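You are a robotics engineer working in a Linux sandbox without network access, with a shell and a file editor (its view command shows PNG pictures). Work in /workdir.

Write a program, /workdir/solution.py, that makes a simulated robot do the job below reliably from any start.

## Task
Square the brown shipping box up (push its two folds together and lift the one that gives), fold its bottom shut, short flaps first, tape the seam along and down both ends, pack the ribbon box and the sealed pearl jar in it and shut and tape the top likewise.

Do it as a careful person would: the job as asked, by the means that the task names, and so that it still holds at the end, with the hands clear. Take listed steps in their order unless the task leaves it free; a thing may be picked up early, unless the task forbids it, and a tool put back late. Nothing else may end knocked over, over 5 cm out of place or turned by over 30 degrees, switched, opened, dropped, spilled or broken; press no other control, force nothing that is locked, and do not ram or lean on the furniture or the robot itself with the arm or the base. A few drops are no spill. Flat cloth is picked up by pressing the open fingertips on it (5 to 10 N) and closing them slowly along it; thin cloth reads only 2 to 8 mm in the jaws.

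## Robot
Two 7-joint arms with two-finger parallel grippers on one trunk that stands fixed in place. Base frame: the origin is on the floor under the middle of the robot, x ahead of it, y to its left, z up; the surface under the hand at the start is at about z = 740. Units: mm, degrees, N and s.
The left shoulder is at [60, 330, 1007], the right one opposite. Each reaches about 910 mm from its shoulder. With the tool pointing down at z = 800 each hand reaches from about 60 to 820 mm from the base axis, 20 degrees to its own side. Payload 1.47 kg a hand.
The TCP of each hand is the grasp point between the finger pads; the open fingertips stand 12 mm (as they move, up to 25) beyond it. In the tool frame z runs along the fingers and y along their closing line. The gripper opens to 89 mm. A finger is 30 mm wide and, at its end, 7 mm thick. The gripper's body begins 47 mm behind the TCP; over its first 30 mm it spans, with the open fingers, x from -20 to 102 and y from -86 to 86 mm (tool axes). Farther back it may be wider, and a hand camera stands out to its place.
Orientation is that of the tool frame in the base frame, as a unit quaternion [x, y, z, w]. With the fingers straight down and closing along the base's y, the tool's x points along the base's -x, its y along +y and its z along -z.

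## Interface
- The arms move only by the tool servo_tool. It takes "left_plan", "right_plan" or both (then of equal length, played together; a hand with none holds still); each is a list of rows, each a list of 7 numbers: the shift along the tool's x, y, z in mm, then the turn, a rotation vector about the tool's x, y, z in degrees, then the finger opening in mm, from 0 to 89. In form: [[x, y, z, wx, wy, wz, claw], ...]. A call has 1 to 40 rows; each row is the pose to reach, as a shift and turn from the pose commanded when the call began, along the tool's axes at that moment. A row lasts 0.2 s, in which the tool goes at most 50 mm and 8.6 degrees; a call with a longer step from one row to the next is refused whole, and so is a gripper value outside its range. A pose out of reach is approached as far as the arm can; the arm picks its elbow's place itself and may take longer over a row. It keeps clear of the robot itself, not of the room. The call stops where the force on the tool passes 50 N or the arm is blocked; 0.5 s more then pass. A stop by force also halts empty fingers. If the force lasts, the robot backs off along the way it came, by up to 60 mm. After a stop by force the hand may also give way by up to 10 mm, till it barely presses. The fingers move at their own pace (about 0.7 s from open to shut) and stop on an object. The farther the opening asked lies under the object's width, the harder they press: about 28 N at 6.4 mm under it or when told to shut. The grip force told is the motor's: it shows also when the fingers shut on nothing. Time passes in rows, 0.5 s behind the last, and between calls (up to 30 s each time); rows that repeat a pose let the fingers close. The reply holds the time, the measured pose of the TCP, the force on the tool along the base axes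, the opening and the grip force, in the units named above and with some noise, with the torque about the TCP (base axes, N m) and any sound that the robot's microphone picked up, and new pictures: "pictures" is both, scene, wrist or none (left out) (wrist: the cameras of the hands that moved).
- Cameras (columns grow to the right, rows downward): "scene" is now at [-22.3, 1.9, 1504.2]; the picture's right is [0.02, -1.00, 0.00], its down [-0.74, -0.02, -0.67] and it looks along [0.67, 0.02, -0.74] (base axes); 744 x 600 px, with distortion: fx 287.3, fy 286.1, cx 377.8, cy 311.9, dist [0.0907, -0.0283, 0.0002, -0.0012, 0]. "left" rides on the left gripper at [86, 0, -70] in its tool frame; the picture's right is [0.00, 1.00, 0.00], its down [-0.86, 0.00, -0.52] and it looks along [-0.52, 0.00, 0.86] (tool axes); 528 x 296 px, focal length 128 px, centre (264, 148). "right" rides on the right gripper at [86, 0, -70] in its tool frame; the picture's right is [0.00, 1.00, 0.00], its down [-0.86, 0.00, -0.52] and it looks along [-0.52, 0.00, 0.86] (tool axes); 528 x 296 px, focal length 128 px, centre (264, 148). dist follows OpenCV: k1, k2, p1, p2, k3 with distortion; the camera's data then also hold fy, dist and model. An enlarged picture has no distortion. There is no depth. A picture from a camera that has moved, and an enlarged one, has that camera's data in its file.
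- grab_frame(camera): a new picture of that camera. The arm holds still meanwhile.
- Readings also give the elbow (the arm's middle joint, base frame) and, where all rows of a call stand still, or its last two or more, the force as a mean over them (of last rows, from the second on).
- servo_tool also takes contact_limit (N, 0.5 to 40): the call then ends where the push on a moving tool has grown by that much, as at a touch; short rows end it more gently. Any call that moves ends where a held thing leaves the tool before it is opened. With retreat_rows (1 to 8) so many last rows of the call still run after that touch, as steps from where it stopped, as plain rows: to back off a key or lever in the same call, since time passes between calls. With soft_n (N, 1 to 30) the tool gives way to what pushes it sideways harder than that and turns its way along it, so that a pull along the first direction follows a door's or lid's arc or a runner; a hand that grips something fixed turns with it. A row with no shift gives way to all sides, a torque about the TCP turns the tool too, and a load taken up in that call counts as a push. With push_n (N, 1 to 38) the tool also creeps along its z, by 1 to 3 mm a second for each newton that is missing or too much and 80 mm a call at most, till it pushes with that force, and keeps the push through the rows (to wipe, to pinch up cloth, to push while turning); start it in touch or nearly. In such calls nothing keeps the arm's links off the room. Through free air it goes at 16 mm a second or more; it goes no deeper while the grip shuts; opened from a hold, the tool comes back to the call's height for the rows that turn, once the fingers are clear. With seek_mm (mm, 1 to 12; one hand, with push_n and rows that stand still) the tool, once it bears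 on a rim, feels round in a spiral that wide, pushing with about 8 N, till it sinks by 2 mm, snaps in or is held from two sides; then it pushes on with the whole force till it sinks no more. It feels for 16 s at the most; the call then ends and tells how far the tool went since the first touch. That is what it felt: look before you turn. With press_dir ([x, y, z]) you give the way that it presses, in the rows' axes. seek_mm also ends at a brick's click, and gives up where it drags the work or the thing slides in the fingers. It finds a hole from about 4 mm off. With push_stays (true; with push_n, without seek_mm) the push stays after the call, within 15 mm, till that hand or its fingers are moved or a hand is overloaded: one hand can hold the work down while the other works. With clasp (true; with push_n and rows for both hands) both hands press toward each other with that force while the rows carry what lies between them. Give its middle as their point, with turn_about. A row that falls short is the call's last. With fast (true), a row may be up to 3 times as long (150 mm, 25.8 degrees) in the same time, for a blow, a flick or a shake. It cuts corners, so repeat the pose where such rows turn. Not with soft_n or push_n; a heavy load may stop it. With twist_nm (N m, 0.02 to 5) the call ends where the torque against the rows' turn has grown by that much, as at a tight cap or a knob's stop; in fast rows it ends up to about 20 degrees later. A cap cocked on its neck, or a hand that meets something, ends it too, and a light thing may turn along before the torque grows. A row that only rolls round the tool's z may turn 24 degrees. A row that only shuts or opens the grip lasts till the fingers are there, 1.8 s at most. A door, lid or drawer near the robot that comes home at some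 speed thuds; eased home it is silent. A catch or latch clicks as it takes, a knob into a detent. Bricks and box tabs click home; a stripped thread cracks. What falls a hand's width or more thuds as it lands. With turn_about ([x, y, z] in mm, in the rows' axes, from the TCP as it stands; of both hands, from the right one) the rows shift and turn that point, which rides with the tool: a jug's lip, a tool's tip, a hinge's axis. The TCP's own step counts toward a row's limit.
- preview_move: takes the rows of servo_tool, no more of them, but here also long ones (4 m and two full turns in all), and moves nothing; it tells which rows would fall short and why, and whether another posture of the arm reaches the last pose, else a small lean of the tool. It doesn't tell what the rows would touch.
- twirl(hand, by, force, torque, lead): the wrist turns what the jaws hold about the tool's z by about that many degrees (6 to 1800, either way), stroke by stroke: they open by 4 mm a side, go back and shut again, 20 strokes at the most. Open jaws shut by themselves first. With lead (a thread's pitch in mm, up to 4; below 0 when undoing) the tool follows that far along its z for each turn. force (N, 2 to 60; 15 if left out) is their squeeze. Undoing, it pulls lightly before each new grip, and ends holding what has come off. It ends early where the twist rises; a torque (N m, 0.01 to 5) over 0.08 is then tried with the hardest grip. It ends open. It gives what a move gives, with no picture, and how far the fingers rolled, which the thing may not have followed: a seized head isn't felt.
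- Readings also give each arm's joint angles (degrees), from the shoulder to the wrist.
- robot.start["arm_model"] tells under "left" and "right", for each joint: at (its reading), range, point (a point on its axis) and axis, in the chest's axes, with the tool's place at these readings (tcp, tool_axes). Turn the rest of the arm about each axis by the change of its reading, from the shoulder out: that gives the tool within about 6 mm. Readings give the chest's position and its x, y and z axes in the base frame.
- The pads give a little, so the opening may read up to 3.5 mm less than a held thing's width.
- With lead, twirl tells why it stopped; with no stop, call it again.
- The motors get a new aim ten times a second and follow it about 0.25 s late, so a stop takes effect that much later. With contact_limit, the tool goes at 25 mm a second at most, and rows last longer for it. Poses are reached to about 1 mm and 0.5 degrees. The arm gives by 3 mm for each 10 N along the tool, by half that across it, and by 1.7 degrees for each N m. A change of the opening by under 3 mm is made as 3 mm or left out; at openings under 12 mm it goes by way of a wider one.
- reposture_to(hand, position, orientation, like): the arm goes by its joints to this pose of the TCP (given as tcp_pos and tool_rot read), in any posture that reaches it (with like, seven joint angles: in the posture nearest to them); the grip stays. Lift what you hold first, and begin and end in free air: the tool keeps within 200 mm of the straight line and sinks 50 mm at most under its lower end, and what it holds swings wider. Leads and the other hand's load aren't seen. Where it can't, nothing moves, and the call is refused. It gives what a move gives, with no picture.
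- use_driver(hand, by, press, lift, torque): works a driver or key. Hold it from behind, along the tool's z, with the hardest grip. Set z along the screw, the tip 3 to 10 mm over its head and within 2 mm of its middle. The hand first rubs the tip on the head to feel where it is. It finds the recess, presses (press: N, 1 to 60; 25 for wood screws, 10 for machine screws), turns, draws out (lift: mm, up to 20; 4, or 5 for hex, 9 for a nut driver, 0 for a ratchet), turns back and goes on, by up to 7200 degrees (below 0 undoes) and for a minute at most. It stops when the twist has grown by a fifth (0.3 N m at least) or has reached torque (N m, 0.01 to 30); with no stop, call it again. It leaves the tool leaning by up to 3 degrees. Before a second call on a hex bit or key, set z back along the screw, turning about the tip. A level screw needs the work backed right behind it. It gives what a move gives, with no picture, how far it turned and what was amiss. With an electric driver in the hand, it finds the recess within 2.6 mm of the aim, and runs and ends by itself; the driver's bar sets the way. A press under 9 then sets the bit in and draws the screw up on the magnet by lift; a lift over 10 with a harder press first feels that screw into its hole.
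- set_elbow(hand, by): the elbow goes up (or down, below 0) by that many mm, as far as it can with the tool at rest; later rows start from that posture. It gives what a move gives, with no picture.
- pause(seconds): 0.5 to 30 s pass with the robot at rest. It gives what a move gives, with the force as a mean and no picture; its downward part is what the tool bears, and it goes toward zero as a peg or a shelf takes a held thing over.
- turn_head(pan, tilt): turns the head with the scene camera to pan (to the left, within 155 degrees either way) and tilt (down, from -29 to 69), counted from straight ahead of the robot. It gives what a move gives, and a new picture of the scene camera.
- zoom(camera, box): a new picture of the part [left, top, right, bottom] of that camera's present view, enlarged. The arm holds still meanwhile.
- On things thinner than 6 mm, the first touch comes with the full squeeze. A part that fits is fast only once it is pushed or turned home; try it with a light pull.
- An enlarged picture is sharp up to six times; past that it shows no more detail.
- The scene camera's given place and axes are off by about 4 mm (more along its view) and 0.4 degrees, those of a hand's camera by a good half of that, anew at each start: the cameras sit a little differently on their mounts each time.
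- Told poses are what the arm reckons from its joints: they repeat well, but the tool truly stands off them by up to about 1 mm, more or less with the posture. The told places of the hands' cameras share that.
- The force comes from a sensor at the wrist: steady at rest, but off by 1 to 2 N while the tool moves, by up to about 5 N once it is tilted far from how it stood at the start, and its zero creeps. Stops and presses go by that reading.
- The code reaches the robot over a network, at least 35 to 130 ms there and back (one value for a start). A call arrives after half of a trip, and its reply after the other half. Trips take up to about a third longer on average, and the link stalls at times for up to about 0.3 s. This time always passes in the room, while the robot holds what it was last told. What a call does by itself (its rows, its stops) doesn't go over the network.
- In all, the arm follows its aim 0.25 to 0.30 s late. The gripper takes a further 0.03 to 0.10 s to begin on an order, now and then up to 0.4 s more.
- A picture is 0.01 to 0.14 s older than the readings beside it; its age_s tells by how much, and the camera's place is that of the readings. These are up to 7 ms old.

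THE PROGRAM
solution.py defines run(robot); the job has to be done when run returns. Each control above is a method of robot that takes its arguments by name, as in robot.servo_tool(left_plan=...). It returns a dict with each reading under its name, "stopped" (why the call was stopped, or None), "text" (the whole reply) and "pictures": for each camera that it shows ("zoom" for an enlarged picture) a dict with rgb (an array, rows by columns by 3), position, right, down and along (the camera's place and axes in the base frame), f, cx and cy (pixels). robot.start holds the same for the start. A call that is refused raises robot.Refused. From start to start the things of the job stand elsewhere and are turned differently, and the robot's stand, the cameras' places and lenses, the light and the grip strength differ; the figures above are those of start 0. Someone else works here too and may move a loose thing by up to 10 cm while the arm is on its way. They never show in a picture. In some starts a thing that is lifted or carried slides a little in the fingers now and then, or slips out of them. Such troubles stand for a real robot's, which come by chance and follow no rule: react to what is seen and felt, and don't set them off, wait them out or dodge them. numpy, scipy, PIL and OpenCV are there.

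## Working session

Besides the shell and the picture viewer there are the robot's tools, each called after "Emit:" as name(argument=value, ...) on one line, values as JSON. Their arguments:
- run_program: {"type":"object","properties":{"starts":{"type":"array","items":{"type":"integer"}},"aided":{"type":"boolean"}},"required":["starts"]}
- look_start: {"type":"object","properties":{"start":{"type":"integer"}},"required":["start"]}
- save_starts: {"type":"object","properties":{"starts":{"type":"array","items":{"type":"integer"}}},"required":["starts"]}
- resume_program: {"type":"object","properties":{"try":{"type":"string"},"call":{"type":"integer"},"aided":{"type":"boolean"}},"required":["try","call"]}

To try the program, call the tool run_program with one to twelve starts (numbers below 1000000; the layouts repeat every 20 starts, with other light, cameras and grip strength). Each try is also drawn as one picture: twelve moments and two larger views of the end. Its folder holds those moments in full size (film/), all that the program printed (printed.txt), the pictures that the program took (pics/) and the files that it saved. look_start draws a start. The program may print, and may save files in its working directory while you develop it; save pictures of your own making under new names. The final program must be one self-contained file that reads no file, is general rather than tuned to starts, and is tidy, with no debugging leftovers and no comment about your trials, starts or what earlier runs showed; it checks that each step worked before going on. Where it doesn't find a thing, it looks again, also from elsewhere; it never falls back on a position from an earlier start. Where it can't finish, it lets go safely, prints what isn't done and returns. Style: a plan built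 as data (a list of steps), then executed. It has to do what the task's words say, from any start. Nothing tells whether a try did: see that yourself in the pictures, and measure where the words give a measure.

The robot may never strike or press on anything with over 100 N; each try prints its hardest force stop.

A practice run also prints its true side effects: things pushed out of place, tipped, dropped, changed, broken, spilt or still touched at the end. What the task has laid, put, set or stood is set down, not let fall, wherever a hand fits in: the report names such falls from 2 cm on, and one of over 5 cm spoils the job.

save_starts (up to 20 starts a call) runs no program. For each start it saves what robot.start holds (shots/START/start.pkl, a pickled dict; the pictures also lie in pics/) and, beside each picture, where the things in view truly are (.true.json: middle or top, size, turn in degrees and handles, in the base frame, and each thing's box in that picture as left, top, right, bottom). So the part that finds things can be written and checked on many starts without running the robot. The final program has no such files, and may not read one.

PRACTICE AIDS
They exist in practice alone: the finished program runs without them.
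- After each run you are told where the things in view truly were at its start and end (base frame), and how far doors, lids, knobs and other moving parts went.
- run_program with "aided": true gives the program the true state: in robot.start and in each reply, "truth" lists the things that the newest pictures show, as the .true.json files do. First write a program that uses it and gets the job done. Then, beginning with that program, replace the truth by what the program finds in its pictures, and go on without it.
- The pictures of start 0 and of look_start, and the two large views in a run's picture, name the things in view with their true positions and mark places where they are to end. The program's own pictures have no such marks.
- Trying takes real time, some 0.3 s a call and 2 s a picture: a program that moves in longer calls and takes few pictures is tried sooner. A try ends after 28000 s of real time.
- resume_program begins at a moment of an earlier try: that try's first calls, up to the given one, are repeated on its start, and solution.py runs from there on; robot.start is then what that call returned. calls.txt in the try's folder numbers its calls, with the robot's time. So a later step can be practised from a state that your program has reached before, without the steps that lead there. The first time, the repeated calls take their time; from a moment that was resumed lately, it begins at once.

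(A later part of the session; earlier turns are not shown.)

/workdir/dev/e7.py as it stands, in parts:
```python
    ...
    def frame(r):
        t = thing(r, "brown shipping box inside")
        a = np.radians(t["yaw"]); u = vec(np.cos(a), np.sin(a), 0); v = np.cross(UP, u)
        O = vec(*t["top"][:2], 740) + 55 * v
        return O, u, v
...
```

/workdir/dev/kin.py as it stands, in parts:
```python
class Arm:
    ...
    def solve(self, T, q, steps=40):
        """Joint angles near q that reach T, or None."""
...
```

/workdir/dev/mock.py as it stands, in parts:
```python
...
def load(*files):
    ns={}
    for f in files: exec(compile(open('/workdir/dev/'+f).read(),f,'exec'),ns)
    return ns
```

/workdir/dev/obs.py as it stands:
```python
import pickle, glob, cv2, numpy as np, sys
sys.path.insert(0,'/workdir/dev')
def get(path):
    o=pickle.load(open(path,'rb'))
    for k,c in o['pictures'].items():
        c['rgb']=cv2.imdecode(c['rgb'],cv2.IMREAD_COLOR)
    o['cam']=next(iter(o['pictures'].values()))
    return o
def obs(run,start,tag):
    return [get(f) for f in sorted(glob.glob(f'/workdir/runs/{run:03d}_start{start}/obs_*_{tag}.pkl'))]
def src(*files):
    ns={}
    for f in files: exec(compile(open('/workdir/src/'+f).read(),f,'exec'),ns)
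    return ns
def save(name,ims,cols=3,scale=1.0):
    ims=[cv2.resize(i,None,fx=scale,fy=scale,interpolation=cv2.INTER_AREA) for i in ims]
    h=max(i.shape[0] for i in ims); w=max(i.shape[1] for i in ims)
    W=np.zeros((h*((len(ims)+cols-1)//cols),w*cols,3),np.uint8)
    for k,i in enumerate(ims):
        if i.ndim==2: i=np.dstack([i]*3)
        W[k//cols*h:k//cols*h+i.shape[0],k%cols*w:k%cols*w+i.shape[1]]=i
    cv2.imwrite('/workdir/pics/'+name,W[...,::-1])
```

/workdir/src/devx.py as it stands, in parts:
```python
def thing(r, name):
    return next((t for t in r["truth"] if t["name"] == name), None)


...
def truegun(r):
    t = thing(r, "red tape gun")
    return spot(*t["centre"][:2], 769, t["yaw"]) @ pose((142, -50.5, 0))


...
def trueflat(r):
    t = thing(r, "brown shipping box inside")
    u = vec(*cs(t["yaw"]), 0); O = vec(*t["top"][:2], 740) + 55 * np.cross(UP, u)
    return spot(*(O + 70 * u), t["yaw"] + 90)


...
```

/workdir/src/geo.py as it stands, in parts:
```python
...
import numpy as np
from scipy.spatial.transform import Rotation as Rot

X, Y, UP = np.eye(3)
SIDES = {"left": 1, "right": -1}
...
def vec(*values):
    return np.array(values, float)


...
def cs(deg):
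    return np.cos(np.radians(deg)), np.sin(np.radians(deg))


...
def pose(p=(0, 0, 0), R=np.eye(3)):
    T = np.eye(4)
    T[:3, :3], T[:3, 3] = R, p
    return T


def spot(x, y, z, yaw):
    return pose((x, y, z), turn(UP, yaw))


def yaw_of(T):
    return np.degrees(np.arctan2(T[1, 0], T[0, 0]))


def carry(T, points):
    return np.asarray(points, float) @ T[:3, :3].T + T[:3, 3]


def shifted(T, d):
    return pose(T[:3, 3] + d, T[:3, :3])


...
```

View /workdir/pics/m1.png

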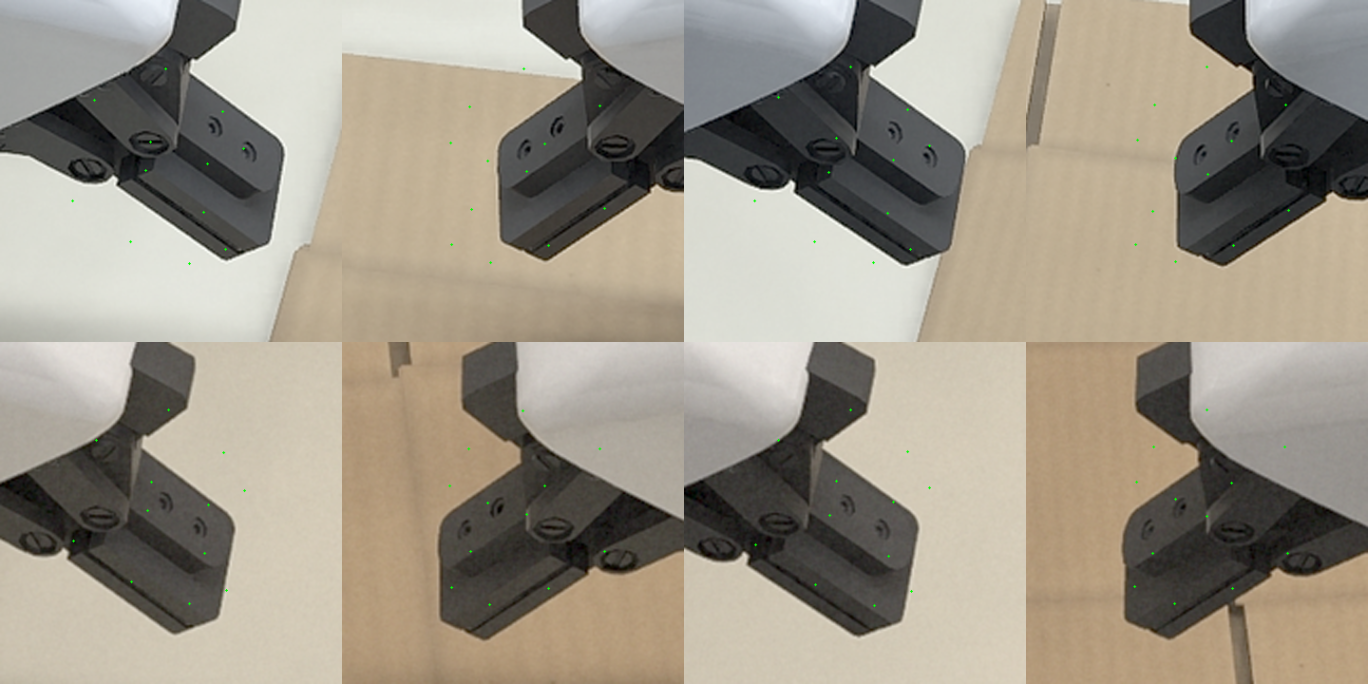

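```bash
cd /workdir && cat > src/eyes.py <<'EOF'


# ---------------------------------------------------------------- pictures

TABLE = 740.0


def block(x, y, z):
    return np.array([(i, j, k) for i in x for j in y for k in z], float)


def drum(x, y, radius, heights):
    return np.array([(x + radius * cs(a)[0], y + radius * cs(a)[1], z) for a in range(0, 360, 12) for z in heights])


def ramp(values, middle, width):
    return np.clip((values - middle) / width + 0.5, 0, 1)


class View:
    """A picture with its camera. For each colour it tells what speaks for it (1) and against it (-1) at each pixel."""

    def __init__(self, picture, mount=np.eye(4), table=None):
        self.camera = pose(picture["position"], np.column_stack([picture[axis] for axis in ("right", "down", "along")])) @ mount
        self.f, self.centre = picture["f"], vec(picture["cx"], picture["cy"])
        logs = np.log(cv2.GaussianBlur(picture["rgb"].astype(np.float32), (0, 0), 0.8) + 4)
        tint = np.dstack([logs[..., 0] - logs[..., 1], logs[..., 2] - logs[..., 1], logs.mean(2)])
        self.shape = tint.shape[:2]
        self.table = self.table_tint(tint) if table is None else table
        red, blue, light = (tint - self.table).transpose(2, 0, 1)
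        warm = red - blue
        brown, crimson, black = ramp(warm, 0.18, 0.12), ramp(red, 0.58, 0.2) * (blue > -0.3), ramp(-light, 0.75, 0.3)
        orange = ramp(warm, 0.62, 0.15) * (1 - crimson)
        mint, navy = ramp(-red, 0.15, 0.1) * (blue < 0.25), ramp(blue, 0.3, 0.12) * (red < 0)
        bare = (1 - brown) * ramp(warm, -0.09, 0.03) * (red > -0.1) * (light > -1.1)
        self.colours = {"table": 2 * bare - 1, "card": brown * (1 - orange) * (1 - crimson) - bare, "tape": 2 * orange - 1,
                        "roll": orange + crimson - bare, "red": 2 * crimson - 1, "black": 2 * black - 1,
                        "mint": np.maximum(mint, navy) - bare, "navy": 2 * navy - 1, "green": mint}

    def table_tint(self, tint):
        patch = self.level(tint, block(np.arange(300, 580, 10), np.arange(-400, 520, 10), [TABLE])[None]).reshape(-1, 3)
        patch = patch[patch[:, 2] > 0]
        return np.median(patch[patch[:, 2] >= np.median(patch[:, 2])], axis=0)

    def pixels(self, points):
        local = (points - self.camera[:3, 3]) @ self.camera[:3, :3]
        return self.centre + self.f * local[..., :2] / np.maximum(local[..., 2:], 5)

    def level(self, image, points):
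        """The image's values at a grid of points."""
        return cv2.remap(image.astype(np.float32), self.pixels(points).astype(np.float32), None, cv2.INTER_LINEAR)

    def outline(self, solids):
        mask = np.zeros(self.shape, np.uint8)
        for solid in solids:
            corners = np.round(16 * np.clip(self.pixels(solid), -4000, 4000)).astype(np.int32)
            cv2.fillConvexPoly(mask, cv2.convexHull(corners), 1, shift=4)
        return mask

    def match(self, parts):
        """How far the picture bears out parts, given as {colour: convex solids}: pixels for less those against, and all."""
        total = np.zeros(2)
        for colour, solids in parts.items():
            mask = self.outline(solids)
            total += vec(cv2.mean(self.colours[colour], mask)[0], 1) * cv2.countNonZero(mask)
        return total

    def fit(self, model, start, steps):
        """The model's values that match best near `start`, and the share of its outline that agrees."""
        best = climb(lambda values: self.match(model(values))[0], start, steps)
        agreeing, area = self.match(model(best))
        return best, agreeing / max(area, 1)


def climb(score, start, steps):
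    best = vec(*start)
    for size in (1, 0.3):
        simplex = np.vstack([best, best + size * np.diag(steps)])
        best = minimize(lambda values: -score(values), best, method="Nelder-Mead",
                        options=dict(initial_simplex=simplex, xatol=0.15, fatol=np.inf, maxfev=70 * len(best))).x
    return best


FINGERS = [block((-15, 15), (-6, 6), (-8, 24.4)), block((-9, 9), (-13, 13), (-8, 19))]
AROUND_FINGERS = [block((-21, 21), (-16, 16), (8, 33))]


def finger_offset(view, hand):
    """How far from their expected place the shut fingers show, across the line of sight (mm)."""
    def score(values):
        T = shifted(hand, view.camera[:3, :2] @ values)
        fingers = [carry(T, solid) for solid in FINGERS]
        return 2 * view.match({"black": fingers})[0] - view.match({"black": fingers + [carry(T, AROUND_FINGERS[0])]})[0]

    grid = block(range(-30, 31, 5), range(-30, 31, 5), [0])[:, :2]
    return climb(score, max(grid, key=score), (3, 3))


def mount_error(sightings):
    """The camera's true pose in its told frame, from (point, offset at which it shows), both in that frame."""
    spread = vec(4, 4, 6, *np.radians([0.4] * 3))
    rows, offsets = [], []
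    for point, offset in sightings:
        across = np.column_stack([np.eye(2), -point[:2] / point[2]])
        rows.append(across @ np.hstack([-np.eye(3), np.cross(np.eye(3), point)]) * spread)
        offsets.append(offset)
    A, b = np.vstack(rows), np.concatenate(offsets)
    error = np.linalg.solve(A.T @ A + 0.5 * np.eye(6), A.T @ b)
    return pose(error[:3] * spread[:3], Rot.from_rotvec(error[3:] * spread[3:]).as_matrix()), np.abs(A @ error - b).max()
EOF
sed -i 's/^from scipy.spatial.transform import Rotation as Rot/from scipy.optimize import minimize\nfrom scipy.spatial.transform import Rotation as Rot/' src/geo.py
cat > dev/v5.py <<'EOF'
from obs import *
import time
ns=src('geo.py','rig.py','acts.py','eyes.py','devx.py'); globals().update(ns)
ims=[]
def draw(o,view,parts):
    im=o['cam']['rgb'].copy()
    for solids in parts.values():
        cv2.drawContours(im,cv2.findContours(view.outline(solids),cv2.RETR_LIST,cv2.CHAIN_APPROX_NONE)[0],-1,(0,255,0),1)
    return im
M={}
for s in range(10):
    t=time.time()
    table=View(obs(41,s,'wide')[0]['cam']).table
    S=[]
    for o in obs(41,s,'tips'):
        v=View(o['cam'],table=table)
        for side in SIDES:
            S.append((carry(np.linalg.inv(v.camera),carry(o[side],(0,0,15))),finger_offset(v,o[side])))
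    mount,res=mount_error(S); M[s]=(mount,table)
    out=[]
    o=obs(41,s,'flat')[0]; F=trueflat(o)
    model=lambda p:{"card":[carry(F@spot(*p[:2],0,p[2]),block((-131,131),(-171,171),(2,8)))]}
    for m in (np.eye(4),mount):
        v=View(o['cam'],m,table); p,q=v.fit(model,(0,0,0),(8,8,3)); out.append((np.round(p,1).tolist(),round(q,2)))
    o=obs(41,s,'jar')[0]; J=spot(*thing(o,'sealed pearl jar')['centre'][:2],740,0)
    v=View(o['cam'],mount,table); p,q=v.fit(lambda p:{"navy":[carry(J,drum(*p,26.5,(52,62)))]},(0,0),(5,5)); out.append((np.round(p,1).tolist(),round(q,2)))
    print(s,np.round(table,2),np.round([x[1] for x in S],1).tolist(),round(res,1),out,round(time.time()-t,1))
pickle.dump(M,open('/workdir/dev/mounts.pkl','wb'))
EOF
cd dev && python3 v5.py | sed 's/np.float64//g'
```

```text
0 [ 0.   -0.15  5.3 ] [[5.7, -6.9], [8.0, -6.5], [4.1, -5.1], [7.5, -5.2]] 0.7 [([8.3, -4.0, 0.3], (0.98)), ([-1.1, 0.3, 0.5], (0.94)), ([3.5, -0.1], (0.6))] 0.7
1 [-0.01 -0.07  5.29] [[8.9, -0.9], [12.9, -0.8], [8.2, 0.5], [11.0, 0.7]] 0.6 [([1.2, -13.0, 0.5], (0.97)), ([1.2, -0.0, 0.6], (0.94)), ([6.4, 0.3], (0.62))] 0.7
2 [ 0.09 -0.22  5.19] [[-0.7, 1.0], [1.5, 1.1], [-0.5, 0.4], [1.5, 1.0]] 0.3 [([-2.1, -0.4, 0.4], (0.96)), ([0.1, -0.3, 0.6], (0.94)), ([4.2, 2.7], (0.6))] 0.7
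3 [ 0.02 -0.13  5.2 ] [[-3.1, 5.0], [0.3, 6.3], [-3.2, 3.2], [-0.3, 4.6]] 0.5 [([-5.9, -2.1, 0.2], (0.95)), ([1.0, 2.6, 0.3], (0.93)), ([1.9, 2.5], (0.61))] 0.7
4 [ 0.07 -0.15  5.18] [[-1.1, -3.9], [3.4, -3.5], [3.0, 0.0], [2.1, -2.6]] 1.6 [([4.6, -0.2, 0.6], (0.98)), ([0.2, -0.5, 0.2], (0.96)), ([0.5, 0.2], (0.64))] 0.7
5 [ 0.05 -0.12  5.45] [[-2.5, 2.9], [1.9, 1.8], [-0.3, 3.9], [0.5, 1.8]] 1.1 [([-4.7, -1.3, 0.5], (0.95)), ([-0.7, 0.4, -0.5], (0.94)), ([2.4, 1.0], (0.57))] 0.7
6 [ 0.07 -0.16  5.13] [[-3.5, 7.3], [-1.4, 8.3], [-3.6, 7.3], [-1.5, 8.2]] 0.4 [([-9.2, 3.2, 0.6], (0.95)), ([1.4, 0.3, 1.0], (0.95)), ([4.7, 1.7], (0.5))] 0.7
7 [ 0.09 -0.24  5.17] [[0.2, 0.3], [3.5, 0.2], [0.7, 0.9], [3.5, 0.5]] 0.4 [([-0.8, -0.9, 0.2], (0.97)), ([1.3, -2.3, -0.2], (0.95)), ([3.9, 1.2], (0.57))] 0.7
8 [-0.01 -0.09  5.26] [[-1.3, 4.6], [0.7, 4.0], [2.2, 7.1], [0.7, 4.2]] 1.4 [([-5.0, 0.8, 0.7], (0.94)), ([0.7, 0.2, 0.4], (0.95)), ([1.4, -0.8], (0.61))] 0.7
9 [ 0.03 -0.08  5.42] [[0.5, -2.1], [1.9, -1.6], [0.1, -1.8], [0.9, -1.7]] 0.3 [([2.3, 2.2, 0.4], (0.95)), ([-0.3, 1.9, 0.1], (0.93)), ([4.1, 2.8], (0.58))] 0.7
```

```bash
cd /workdir/dev && cat >> obs.py <<'EOF'
def draw(rgb,view,parts,colour=None):
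    im=rgb.copy() if colour is None else np.dstack([((view.colours[colour]+1)*127).astype(np.uint8)]*3)
    for solids in parts.values():
        cv2.drawContours(im,cv2.findContours(view.outline(solids),cv2.RETR_LIST,cv2.CHAIN_APPROX_NONE)[0],-1,(0,255,0),1)
    return im
def crop(im,uv,h,k=2):
    u,v=np.round(uv).astype(int); pad=cv2.copyMakeBorder(im,h,h,h,h,0)
    return cv2.resize(pad[v:v+2*h,u:u+2*h],None,fx=k,fy=k,interpolation=cv2.INTER_NEAREST)
EOF
cat > v6.py <<'EOF'
from obs import *
ns=src('geo.py','rig.py','acts.py','eyes.py','devx.py'); globals().update(ns)
M=pickle.load(open('mounts.pkl','rb')); ims=[]
for s in (4,6):
    table=M[s][1]
    for o in obs(41,s,'tips'):
        v=View(o['cam'],table=table)
        for side in SIDES:
            T=shifted(o[side],v.camera[:3,:2]@finger_offset(v,o[side]))
            ims.append(crop(draw(o['cam']['rgb'],v,{'black':[carry(T,x) for x in FINGERS]},'black'),v.pixels(T[:3,3]),80))
for s in (0,6):
    o=obs(41,s,'jar')[0]; J=spot(*thing(o,'sealed pearl jar')['centre'][:2],740,0)
    v=View(o['cam'],*M[s]); model=lambda p:{"navy":[carry(J,drum(*p,26.5,(52,62)))]}; p,q=v.fit(model,(0,0),(5,5))
    for c in (None,'navy'): ims.append(crop(draw(o['cam']['rgb'],v,model(p),c),v.pixels(carry(J,(0,0,40))),80))
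save('m1.png',ims,4)
EOF
python3 v6.py
```

```text
(no output)
```

View /workdir/pics/m1.png

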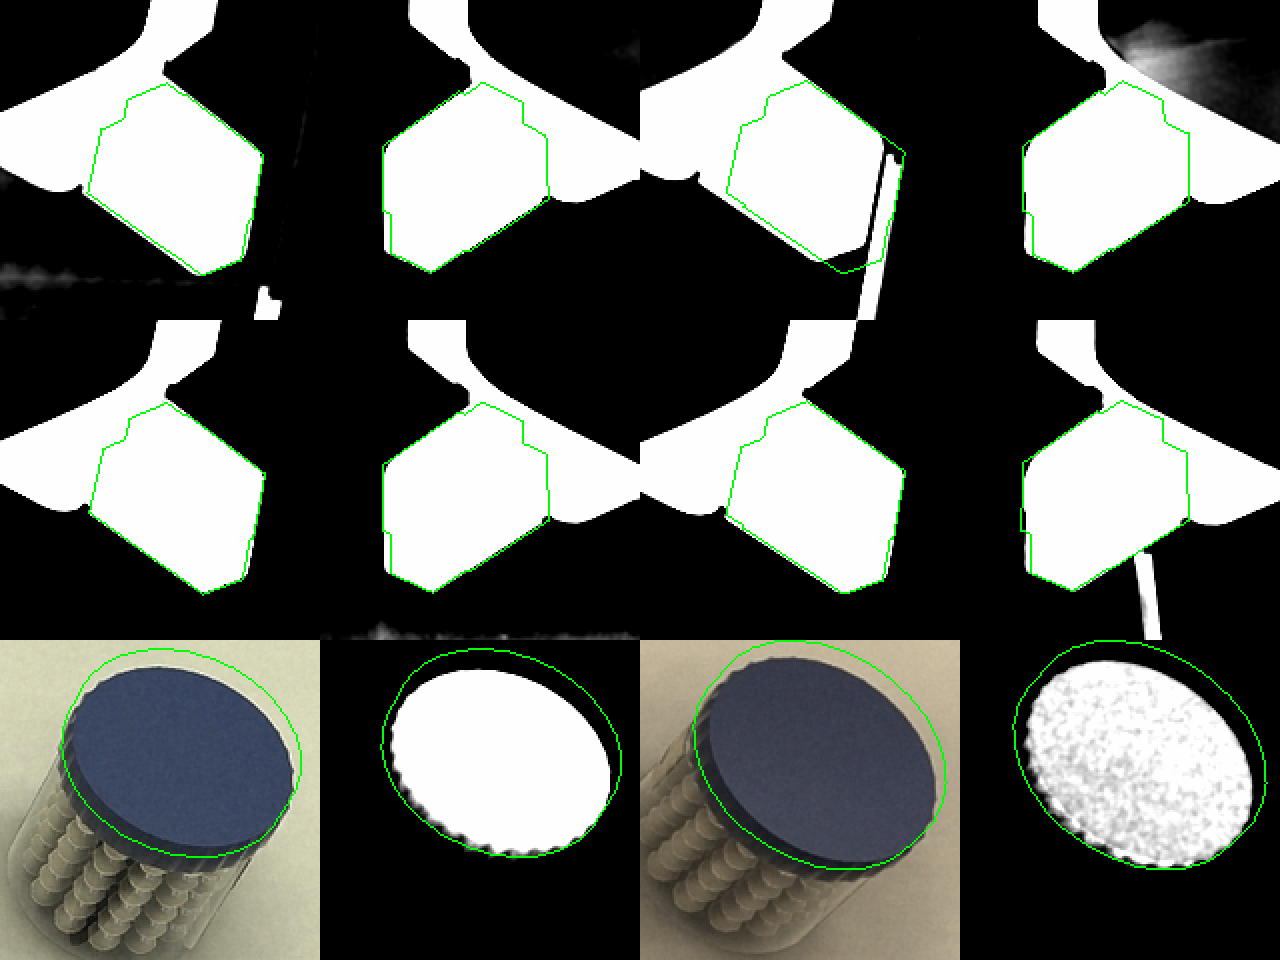

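```bash
cd /workdir && python3 - <<'EOF'
import re
s=open('src/eyes.py').read()
s=s.replace('''ramp(-light, 0.75, 0.3)
''','''ramp(-light, 0.75, 0.3)
        black = cv2.morphologyEx((black * (1 - brown)).astype(np.float32), cv2.MORPH_OPEN, cv2.getStructuringElement(cv2.MORPH_ELLIPSE, (13, 13)))
''')
s=s.replace("ramp(blue, 0.3, 0.12)","ramp(blue, 0.28, 0.1)")
s=s.replace("FINGERS = [block((-15, 15), (-6, 6), (-8, 24.4)), block((-9, 9), (-13, 13), (-8, 19))]","FINGERS = [block((-15, 15), (-6.5, 6.5), (-8, 23)), block((-9, 9), (-13, 13), (-8, 16))]")
open('src/eyes.py','w').write(s)
EOF
sed -i 's/drum(\*p,26.5,(52,62))/drum(*p,24.5,[62])/' dev/v5.py; cd dev; python3 v5.py | sed 's/np.float64//g'
```

```text
0 [ 0.   -0.15  5.3 ] [[6.6, -7.3], [7.1, -5.8], [5.1, -5.1], [7.0, -5.1]] 0.6 [([8.3, -4.0, 0.3], (0.98)), ([-1.3, -0.2, 0.6], (0.96)), ([-0.9, 0.1], (1.0))] 0.7
1 [-0.01 -0.07  5.29] [[10.0, -0.3], [11.7, -1.9], [9.0, 1.2], [10.1, 0.1]] 0.4 [([1.2, -13.0, 0.5], (0.97)), ([-0.8, -1.2, 0.3], (0.96)), ([-2.7, 0.7], (1.0))] 0.6
2 [ 0.09 -0.22  5.19] [[-0.0, 1.1], [0.5, -0.2], [0.4, 0.8], [0.6, 0.1]] 0.2 [([-2.1, -0.4, 0.4], (0.96)), ([-1.7, 0.3, 0.1], (0.96)), ([-3.9, 2.8], (1.0))] 0.6
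3 [ 0.02 -0.13  5.2 ] [[-2.4, 4.5], [-1.2, 6.7], [-2.7, 3.4], [-0.9, 3.8]] 0.6 [([-5.9, -2.1, 0.2], (0.95)), ([0.1, 1.8, 0.6], (0.95)), ([-3.6, 2.2], (1.0))] 0.6
4 [ 0.07 -0.15  5.18] [[-0.7, -4.3], [2.0, -3.3], [-1.1, -3.1], [1.4, -2.6]] 0.3 [([4.6, -0.2, 0.6], (0.98)), ([-0.3, -1.1, 0.8], (0.95)), ([-3.1, 1.2], (1.0))] 0.6
5 [ 0.05 -0.12  5.45] [[-1.9, 3.2], [0.1, 2.2], [-1.7, 3.0], [-0.4, 1.9]] 0.3 [([-4.7, -1.3, 0.5], (0.95)), ([-0.3, -0.6, 0.1], (0.95)), ([-3.6, 0.5], (1.0))] 0.6
6 [ 0.07 -0.16  5.13] [[-2.7, 7.6], [-1.9, 7.4], [-2.3, 8.2], [-2.1, 7.6]] 0.5 [([-9.2, 3.2, 0.6], (0.95)), ([-0.2, 0.4, 0.8], (0.96)), ([-3.2, 3.7], (1.0))] 0.6
7 [ 0.09 -0.24  5.17] [[1.3, -1.5], [2.6, -0.4], [1.2, -0.2], [2.0, -0.3]] 0.4 [([-0.8, -0.9, 0.2], (0.97)), ([0.7, 0.7, 0.3], (0.96)), ([-3.3, 1.8], (1.0))] 0.6
8 [-0.01 -0.09  5.26] [[-0.8, 4.6], [-0.8, 4.3], [-0.1, 5.2], [-0.2, 4.4]] 0.5 [([-5.0, 0.8, 0.7], (0.94)), ([0.6, 0.3, 0.9], (0.95)), ([-3.5, 0.8], (1.0))] 0.6
9 [ 0.03 -0.08  5.42] [[1.4, -2.5], [1.0, -2.6], [0.9, -2.2], [0.1, -2.5]] 0.3 [([2.3, 2.2, 0.4], (0.95)), ([-1.3, 1.7, 0.4], (0.95)), ([-3.4, 2.6], (1.0))] 0.6
```

```bash
cd /workdir && cat >> src/eyes.py <<'EOF'


# ---------------------------------------------------------------- finding things
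# Each is first spotted by a patch of colour (`mark` in its frame, `size` wide), then its outline is fitted.

HUB = drum(-104, 60, 35.5, [25])
THINGS = {
    "flat box": dict(colour="card", mark=(0, 0, 5), size=220, rest=0, turns=range(-90, 90, 10), least=0.75,
                     parts={"card": [block((-131, 131), (-171, 171), (2, 7))]}),
    "tape gun": dict(colour="red", mark=(-104, 60, 25), size=60, rest=29, turns=range(-180, 180, 6), least=0.6,
                     parts={"red": [HUB, block((-294, -166), (21, 41), (-14, 14))], "roll": [drum(-104, 60, 53, (-24, 24))]}),
    "ribbon box": dict(colour="green", mark=(0, 0, 48), size=50, rest=0, turns=range(-90, 90, 10), least=0.7,
                       parts={"mint": [block((-50, 50), (-24, 24), (0, 48))]}),
    "pearl jar": dict(colour="navy", mark=(0, 0, 62), size=40, rest=0, turns=[0], least=0.7,
                      parts={"navy": [drum(0, 0, 25, (58, 62))]}),
}
CELL = 5
AREA = block(range(100, 900, CELL), range(-600, 700, CELL), [TABLE]).reshape(800 // CELL, -1, 3)


def parts_at(parts, T):
    return {colour: [carry(T, solid) for solid in solids] for colour, solids in parts.items()}


def find(view, name, where):
    """The thing's frame if it shows in the part `where` of AREA, else None."""
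    thing = THINGS[name]
    mark, cells = vec(*thing["mark"]), thing["size"] // CELL | 1
    patch = cv2.blur(view.level(view.colours[thing["colour"]], AREA + (thing["rest"] + mark[2]) * UP), (cells, cells))
    x, y, _ = AREA[np.unravel_index(np.argmax(np.where(where, patch, -2)), patch.shape)]

    def frame(values):
        return spot(*values[:2], TABLE + thing["rest"], values[2]) @ pose((-mark[0], -mark[1], 0))

    def model(values):
        return parts_at(thing["parts"], frame(values))

    starts = sorted(((x, y, yaw) for yaw in thing["turns"]), key=lambda values: -view.match(model(values))[0])
    values, share = max((view.fit(model, start, (8, 8, 5)) for start in starts[:2]), key=lambda fit: fit[1])
    if share < thing["least"]:
        return None
    return short_panel_left(view, frame(values)) if name == "flat box" else frame(values)


def short_panel_left(view, F):
    """The flat box's frame, turned so that the slits between its upper flaps lie left of the middle."""
    def slit(y):
        strips = carry(F, block([*range(-120, -70, 4), *range(74, 124, 4)], np.arange(y - 9, y + 10), [8])).reshape(-1, 19, 3)
        return np.ptp(view.level(view.light, strips), axis=1).mean()

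    return F if slit(30) > slit(-30) else F @ spot(0, 0, 0, 180)
EOF
python3 - <<'EOF'
s=open('/workdir/src/eyes.py').read()
s=s.replace("        warm = red - blue\n","        self.light, warm = light, red - blue\n")
open('/workdir/src/eyes.py','w').write(s)
EOF
cat > dev/v7.py <<'EOF'
from obs import *
import time
ns=src('geo.py','rig.py','acts.py','eyes.py','devx.py'); globals().update(ns)
M=pickle.load(open('mounts.pkl','rb')); ims=[]
def truth(o,n):
    if n=='flat box': return trueflat(o)
    if n=='tape gun': return truegun(o)
    t=thing(o,{'pearl jar':'sealed pearl jar'}.get(n,n)); return spot(*t['centre'][:2],740,t['yaw'])
def err(T,G,n):
    if T is None: return 'None'
    m=vec(*THINGS[n]['mark']) if n!='tape gun' else vec(-184,30,0)
    d=(carry(T,m)-carry(G,m)); d=d@G[:3,:3] if n=='tape gun' else d
    a=yaw_of(T)-yaw_of(G); a=(a+90)%180-90 if n=='ribbon box' else (a+180)%360-180
    return f'{d[0]:5.1f}{d[1]:5.1f}'+('' if n=='pearl jar' else f'{a:5.1f}')
ALL=AREA[...,0]>200
for s in range(10):
    t=time.time(); w=obs(41,s,'wide')[0]; v=View(w['cam'],*M[s]); line=[]
    for n in THINGS: line.append(err(find(v,n,ALL),truth(w,n),n))
    line.append('||')
    for n,tag in (('tape gun','gun'),('tape gun','hovergun'),('ribbon box','hoverbox'),('pearl jar','hoverjar')):
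        o=obs(41,s,tag)[0]; v=View(o['cam']) if 'hover' in tag else View(o['cam'],*M[s]); G=truth(w,n)
        T=find(v,n,np.linalg.norm(AREA-G[:3,3],axis=2)<220); line.append(err(T,G,n))
        if s==3 and T is not None: ims.append(draw(o['cam']['rgb'],v,parts_at(THINGS[n]['parts'],T)))
    print(s,' |'.join(line),round(time.time()-t,1))
save('m1.png',ims,2,.9)
EOF
cd dev; python3 v7.py
```

```text
0  -0.5  1.4 -0.0 | -0.7  1.2  0.4 |  2.6 -1.3  3.0 | -0.3  1.3 ||| | -2.6  0.8 -0.1 | -1.9  3.8 -0.1 | -1.3  0.5  0.6 |None 0.6
1   0.5 -0.1  0.0 |  0.6  0.0  0.3 |  1.7 -0.3  1.0 | -1.1  0.8 ||| |  0.2  0.0 -0.3 | -0.5  0.1  0.5 | -1.4 -0.8  0.1 |None 0.6
2  -1.1 -0.0  0.0 |  0.3  0.4 -0.0 | -1.3  0.6 -2.7 | -3.8  3.6 ||| | -0.5  0.6 -0.6 |  1.0  4.6  0.5 | -0.1  1.3  0.3 |None 0.6
3   1.8  0.5  0.2 | -1.0  0.2 -0.2 | -0.5  1.8  0.1 | -2.6  3.6 ||| | -2.6 -0.2 -0.8 |  0.3  2.0 -0.8 | -0.7 -0.4  0.1 |None 0.6
4   0.1  0.4  0.7 | -0.2 -0.6 -0.2 |  0.5 -0.6 -1.7 | -2.5  1.4 ||| | -0.9 -0.5 -0.6 | -1.3  3.5  0.3 |  3.6  3.5  1.0 |None 0.5
5   0.2  0.2 -0.3 | -0.3 -0.6 -0.8 |None | -2.7  1.5 ||| | -0.5 -0.6 -1.3 |  0.3  3.1 -1.1 | -1.8  0.4  0.5 |None 0.6
6   1.2  0.0  0.6 |  1.2  0.8 -0.4 |  0.4  0.7 -0.9 | -3.3  4.5 ||| |  0.3  0.4 -0.7 | -3.5  1.7  0.3 |  0.9 -1.8 -0.3 | -0.1 -0.5 0.5
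7   0.2  1.3  0.2 | -1.5  0.5  0.2 | -1.7  1.6 -1.6 | -2.7  1.2 ||| | -2.9  0.6 -0.5 | -0.5  2.4  0.1 | -2.7 -2.5  0.8 |None 0.6
8   2.6 -0.8  0.2 |  0.8  1.1 -0.0 |  1.7  0.6  0.5 | -2.5  2.7 ||| | -0.2  1.3 -0.7 | -0.8  1.3  0.7 |  1.4  0.9  0.3 |  0.7 -1.2 0.6
9   0.3  2.3  0.0 | -1.7  0.1 -0.6 |None | -1.9  3.3 ||| | -2.9 -0.5 -0.9 |  1.6  5.8 -1.0 |  2.1  1.4 -2.4 |None 0.6
```

View /workdir/pics/m1.png

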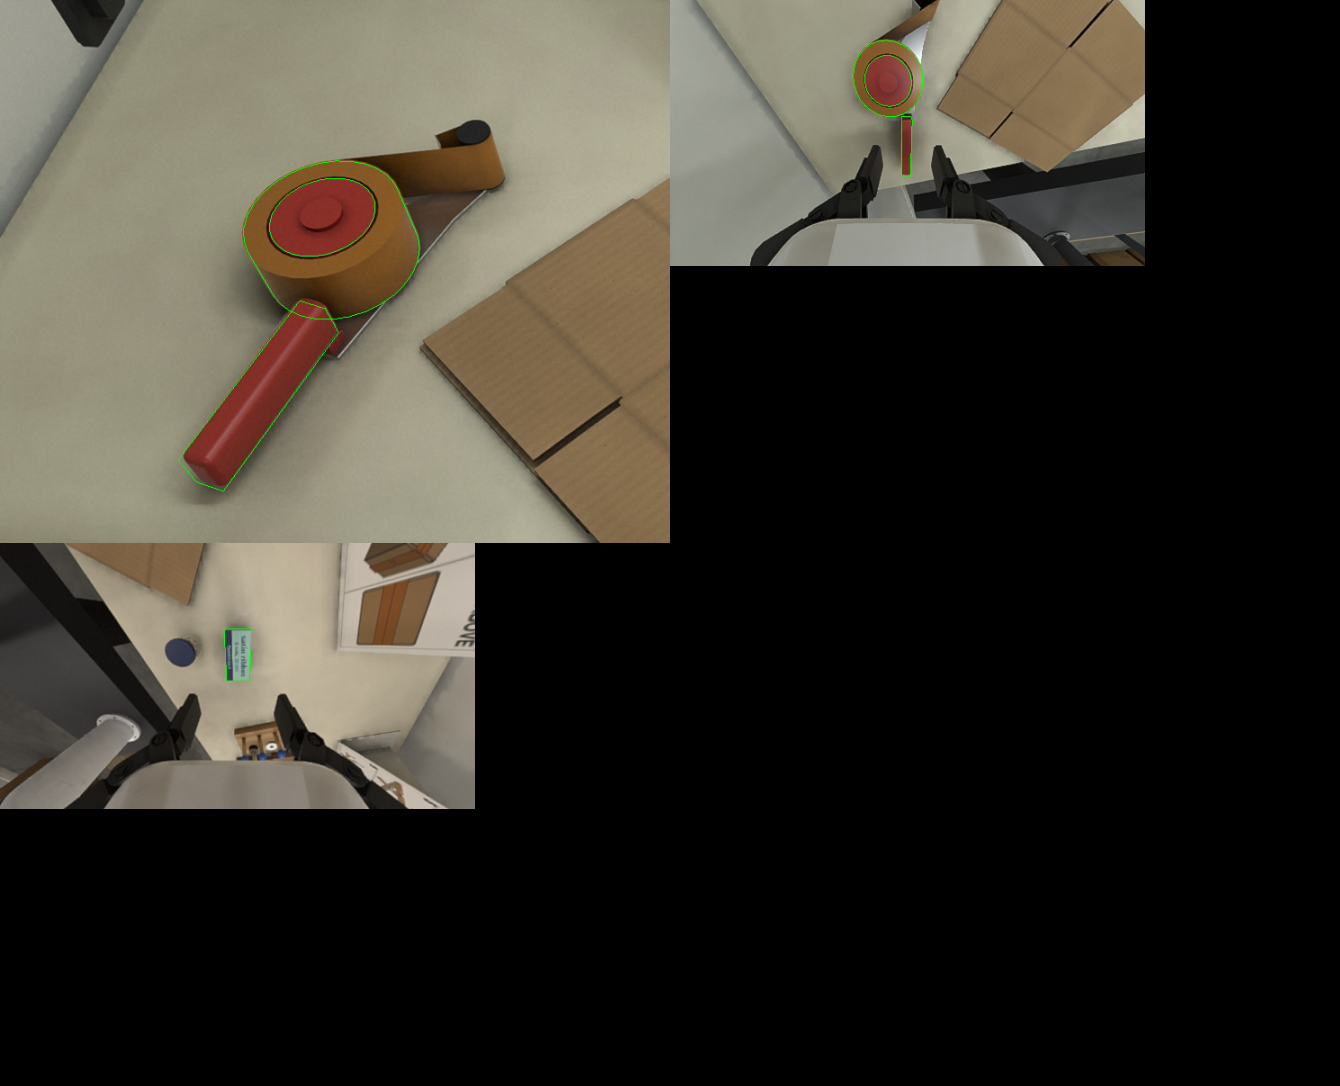

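```bash
cd /workdir/dev && cat > v8.py <<'EOF'
from obs import *
ns=src('geo.py','rig.py','acts.py','eyes.py','devx.py'); globals().update(ns)
M=pickle.load(open('mounts.pkl','rb')); ims=[]
def tint(rgb):
    l=np.log(cv2.GaussianBlur(rgb.astype(np.float32),(0,0),.8)+4); return np.dstack([l[...,0]-l[...,1],l[...,2]-l[...,1],l.mean(2)])
for s in range(10):
    w=obs(41,s,'wide')[0]; c=vec(*thing(w,'sealed pearl jar')['centre'][:2],802)
    o=obs(41,s,'hoverjar')[0]; v=View(o['cam']); t=tint(o['cam']['rgb'])-v.table
    m=v.outline([drum(*c[:2],18,[802])])>0; ring=(v.outline([drum(*c[:2],75,[740])])>0)&~(v.outline([drum(*c[:2],55,[740])])>0)
    print(s,np.round(v.table,2),'lid',np.round(np.median(t[m],0),2),np.round(t[m].std(0),2),'ring',np.round(np.median(t[ring],0),2))
    if s<4: ims+=[crop(o['cam']['rgb'],v.pixels(c),50,2)]
for s in (5,9):
    w=obs(41,s,'wide')[0]; v=View(w['cam'],*M[s]); c=vec(*thing(w,'ribbon box')['centre'])
    ims+=[crop(draw(w['cam']['rgb'],v,{},k),v.pixels(c),50,2) for k in (None,'mint')]
    t=tint(w['cam']['rgb'])-v.table; print(np.round(crop(t,v.pixels(c),30,1)[::6,30],2).tolist())
save('m1.png',ims,4)
EOF
python3 v8.py
```

```text
0 [ 0.03 -0.16  5.14] lid [-0.16  0.42 -1.15] [0.02 0.03 0.16] ring [-0.    0.    0.07]
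1 [ 0.02 -0.07  5.3 ] lid [-0.15  0.4  -1.09] [0.01 0.02 0.09] ring [-0.  0.  0.]
2 [-0.   -0.14  5.15] lid [-0.15  0.4  -1.01] [0.01 0.02 0.1 ] ring [-0.    0.    0.02]
3 [ 0.06 -0.14  5.17] lid [-0.14  0.4  -1.06] [0.01 0.01 0.05] ring [-0.    0.   -0.11]
4 [ 0.07 -0.17  5.2 ] lid [-0.15  0.41 -1.13] [0.03 0.04 0.09] ring [-0.    0.    0.01]
5 [ 0.06 -0.14  5.33] lid [-0.13  0.4  -1.02] [0.01 0.02 0.07] ring [-0.    0.02  0.04]
6 [ 0.07 -0.14  5.2 ] lid [-0.17  0.45 -1.04] [0.01 0.02 0.14] ring [-0.    0.01  0.03]
7 [ 0.08 -0.23  5.25] lid [-0.12  0.38 -1.09] [0.01 0.02 0.06] ring [ 0.    0.   -0.08]
8 [ 0.07 -0.17  5.3 ] lid [-0.13  0.38 -1.05] [0.01 0.02 0.04] ring [-0.    0.01 -0.  ]
9 [ 0.   -0.08  5.53] lid [-0.12  0.38 -1.07] [0.01 0.02 0.06] ring [ 0.02 -0.02 -0.16]
[[-0.009999999776482582, 0.009999999776482582, 0.029999999329447746], [-0.05999999865889549, 0.029999999329447746, 0.019999999552965164], [-0.18000000715255737, 0.14000000059604645, -0.15000000596046448], [-0.15000000596046448, 0.10999999940395355, 0.03999999910593033], [-0.12999999523162842, 0.11999999731779099, 0.03999999910593033], [-0.23000000417232513, 0.25, -0.44999998807907104], [-0.20999999344348907, 0.0, -0.3400000035762787], [-0.23000000417232513, 0.009999999776482582, -0.6700000166893005], [-0.2199999988079071, -0.019999999552965164, -0.5899999737739563], [-0.12999999523162842, 0.12999999523162842, -1.2300000190734863]]
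[[-0.0, 0.009999999776482582, 0.07000000029802322], [-0.019999999552965164, 0.009999999776482582, 0.05999999865889549], [-0.17000000178813934, 0.11999999731779099, -0.12999999523162842], [-0.1599999964237213, 0.09000000357627869, 0.05999999865889549], [-0.18000000715255737, 0.10000000149011612, -0.05000000074505806], [-0.18000000715255737, 0.23000000417232513, -0.3799999952316284], [-0.20000000298023224, 0.029999999329447746, -0.36000001430511475], [-0.2199999988079071, -0.009999999776482582, -0.5199999809265137], [-0.20000000298023224, 0.0, -0.5400000214576721], [-0.019999999552965164, 0.05000000074505806, -0.75]]
```

View /workdir/pics/m1.png

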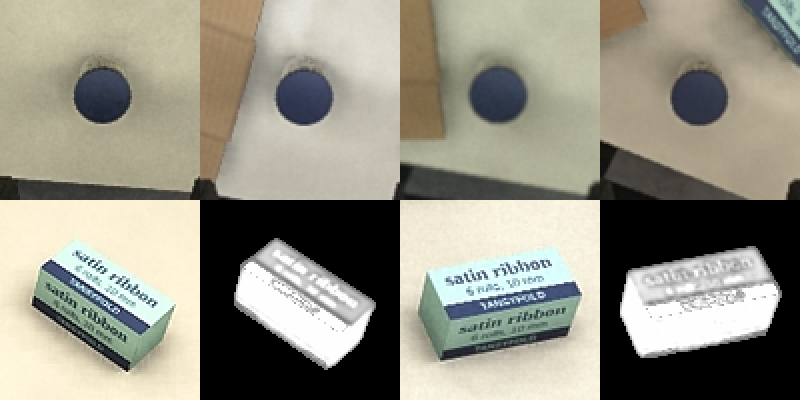

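```bash
cd /workdir && sed -i 's/mint, navy = ramp(-red, 0.15, 0.1) \* (blue < 0.25), ramp(blue, 0.28, 0.1) \* (red < 0)/mint, navy = ramp(-red, 0.09, 0.05) * (blue < 0.25), ramp(blue, 0.26, 0.1) * (red < -0.04)/; s/turns=\[0\], least=0.7/turns=[0], least=0.4/; s/turns=range(-90, 90, 10), least=0.7,/turns=range(-90, 90, 10), least=0.6,/; s/drum(0, 0, 25, (58, 62))/drum(0, 0, 25, (56, 62))/; s/(red > -0.1)/(red > -0.08)/' src/eyes.py && cd dev && python3 v7.py | cut -c50- && cat > v9.py <<'EOF'
from obs import *
ns=src('geo.py','rig.py','acts.py','eyes.py','devx.py'); globals().update(ns)
M=pickle.load(open('mounts.pkl','rb')); ims=[]
for s in range(10):
    w=obs(41,s,'wide')[0]; v=View(w['cam'],*M[s])
    m=v.level(v.colours['table'],AREA); ims.append(cv2.resize(((m[::-1,::-1]+1)*127).astype(np.uint8),None,fx=1.6,fy=1.6))
save('m1.png',ims,3)
EOF
python3 v9.py
```

```text
.3 | -0.1 -0.2 ||| | -2.6  0.8 -0.1 | -1.9  3.8 -0.1 | -0.7 -1.3  0.2 | -0.2 -0.3 0.5
.4 | -1.1  0.4 ||| |  0.2  0.0 -0.3 | -0.5  0.1  0.5 | -1.0 -0.8 -0.4 | -0.6 -2.6 0.5
.5 | -3.9  2.1 ||| | -0.5  0.6 -0.6 |  1.0  4.6  0.5 | -0.3  0.9 -1.0 | -0.9  3.1 0.5
.2 | -1.6  3.1 ||| | -2.6 -0.2 -0.8 |  0.3  2.0 -0.8 | -0.8 -0.4 -0.0 | -1.3 -0.4 0.5
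.1 | -1.2  1.6 ||| | -0.9 -0.5 -0.6 | -1.3  3.5  0.3 |  3.8  3.9  0.3 |  1.2  3.1 0.5
.9 | -1.6 -0.1 ||| | -0.5 -0.6 -1.3 |  0.3  3.1 -1.1 | -0.6  1.6  0.3 | -1.5  0.2 0.5
.2 | -0.7  2.6 ||| |  0.3  0.4 -0.7 | -3.5  1.7  0.3 |  1.9 -1.8 -0.8 | -0.1 -1.1 0.5
.0 | -1.1  2.0 ||| | -2.9  0.6 -0.5 | -0.5  2.4  0.1 | -2.7 -2.1  0.3 | -3.3 -3.6 0.6
.1 | -0.5  0.8 ||| | -0.2  1.3 -0.7 | -0.8  1.3  0.7 |  1.1  1.3  0.5 |  0.8 -1.5 0.6
.9 | -1.6  2.1 ||| | -2.9 -0.5 -0.9 |  1.6  5.8 -1.0 |  1.4 -0.2  0.5 | -0.2 -0.0 0.6
```

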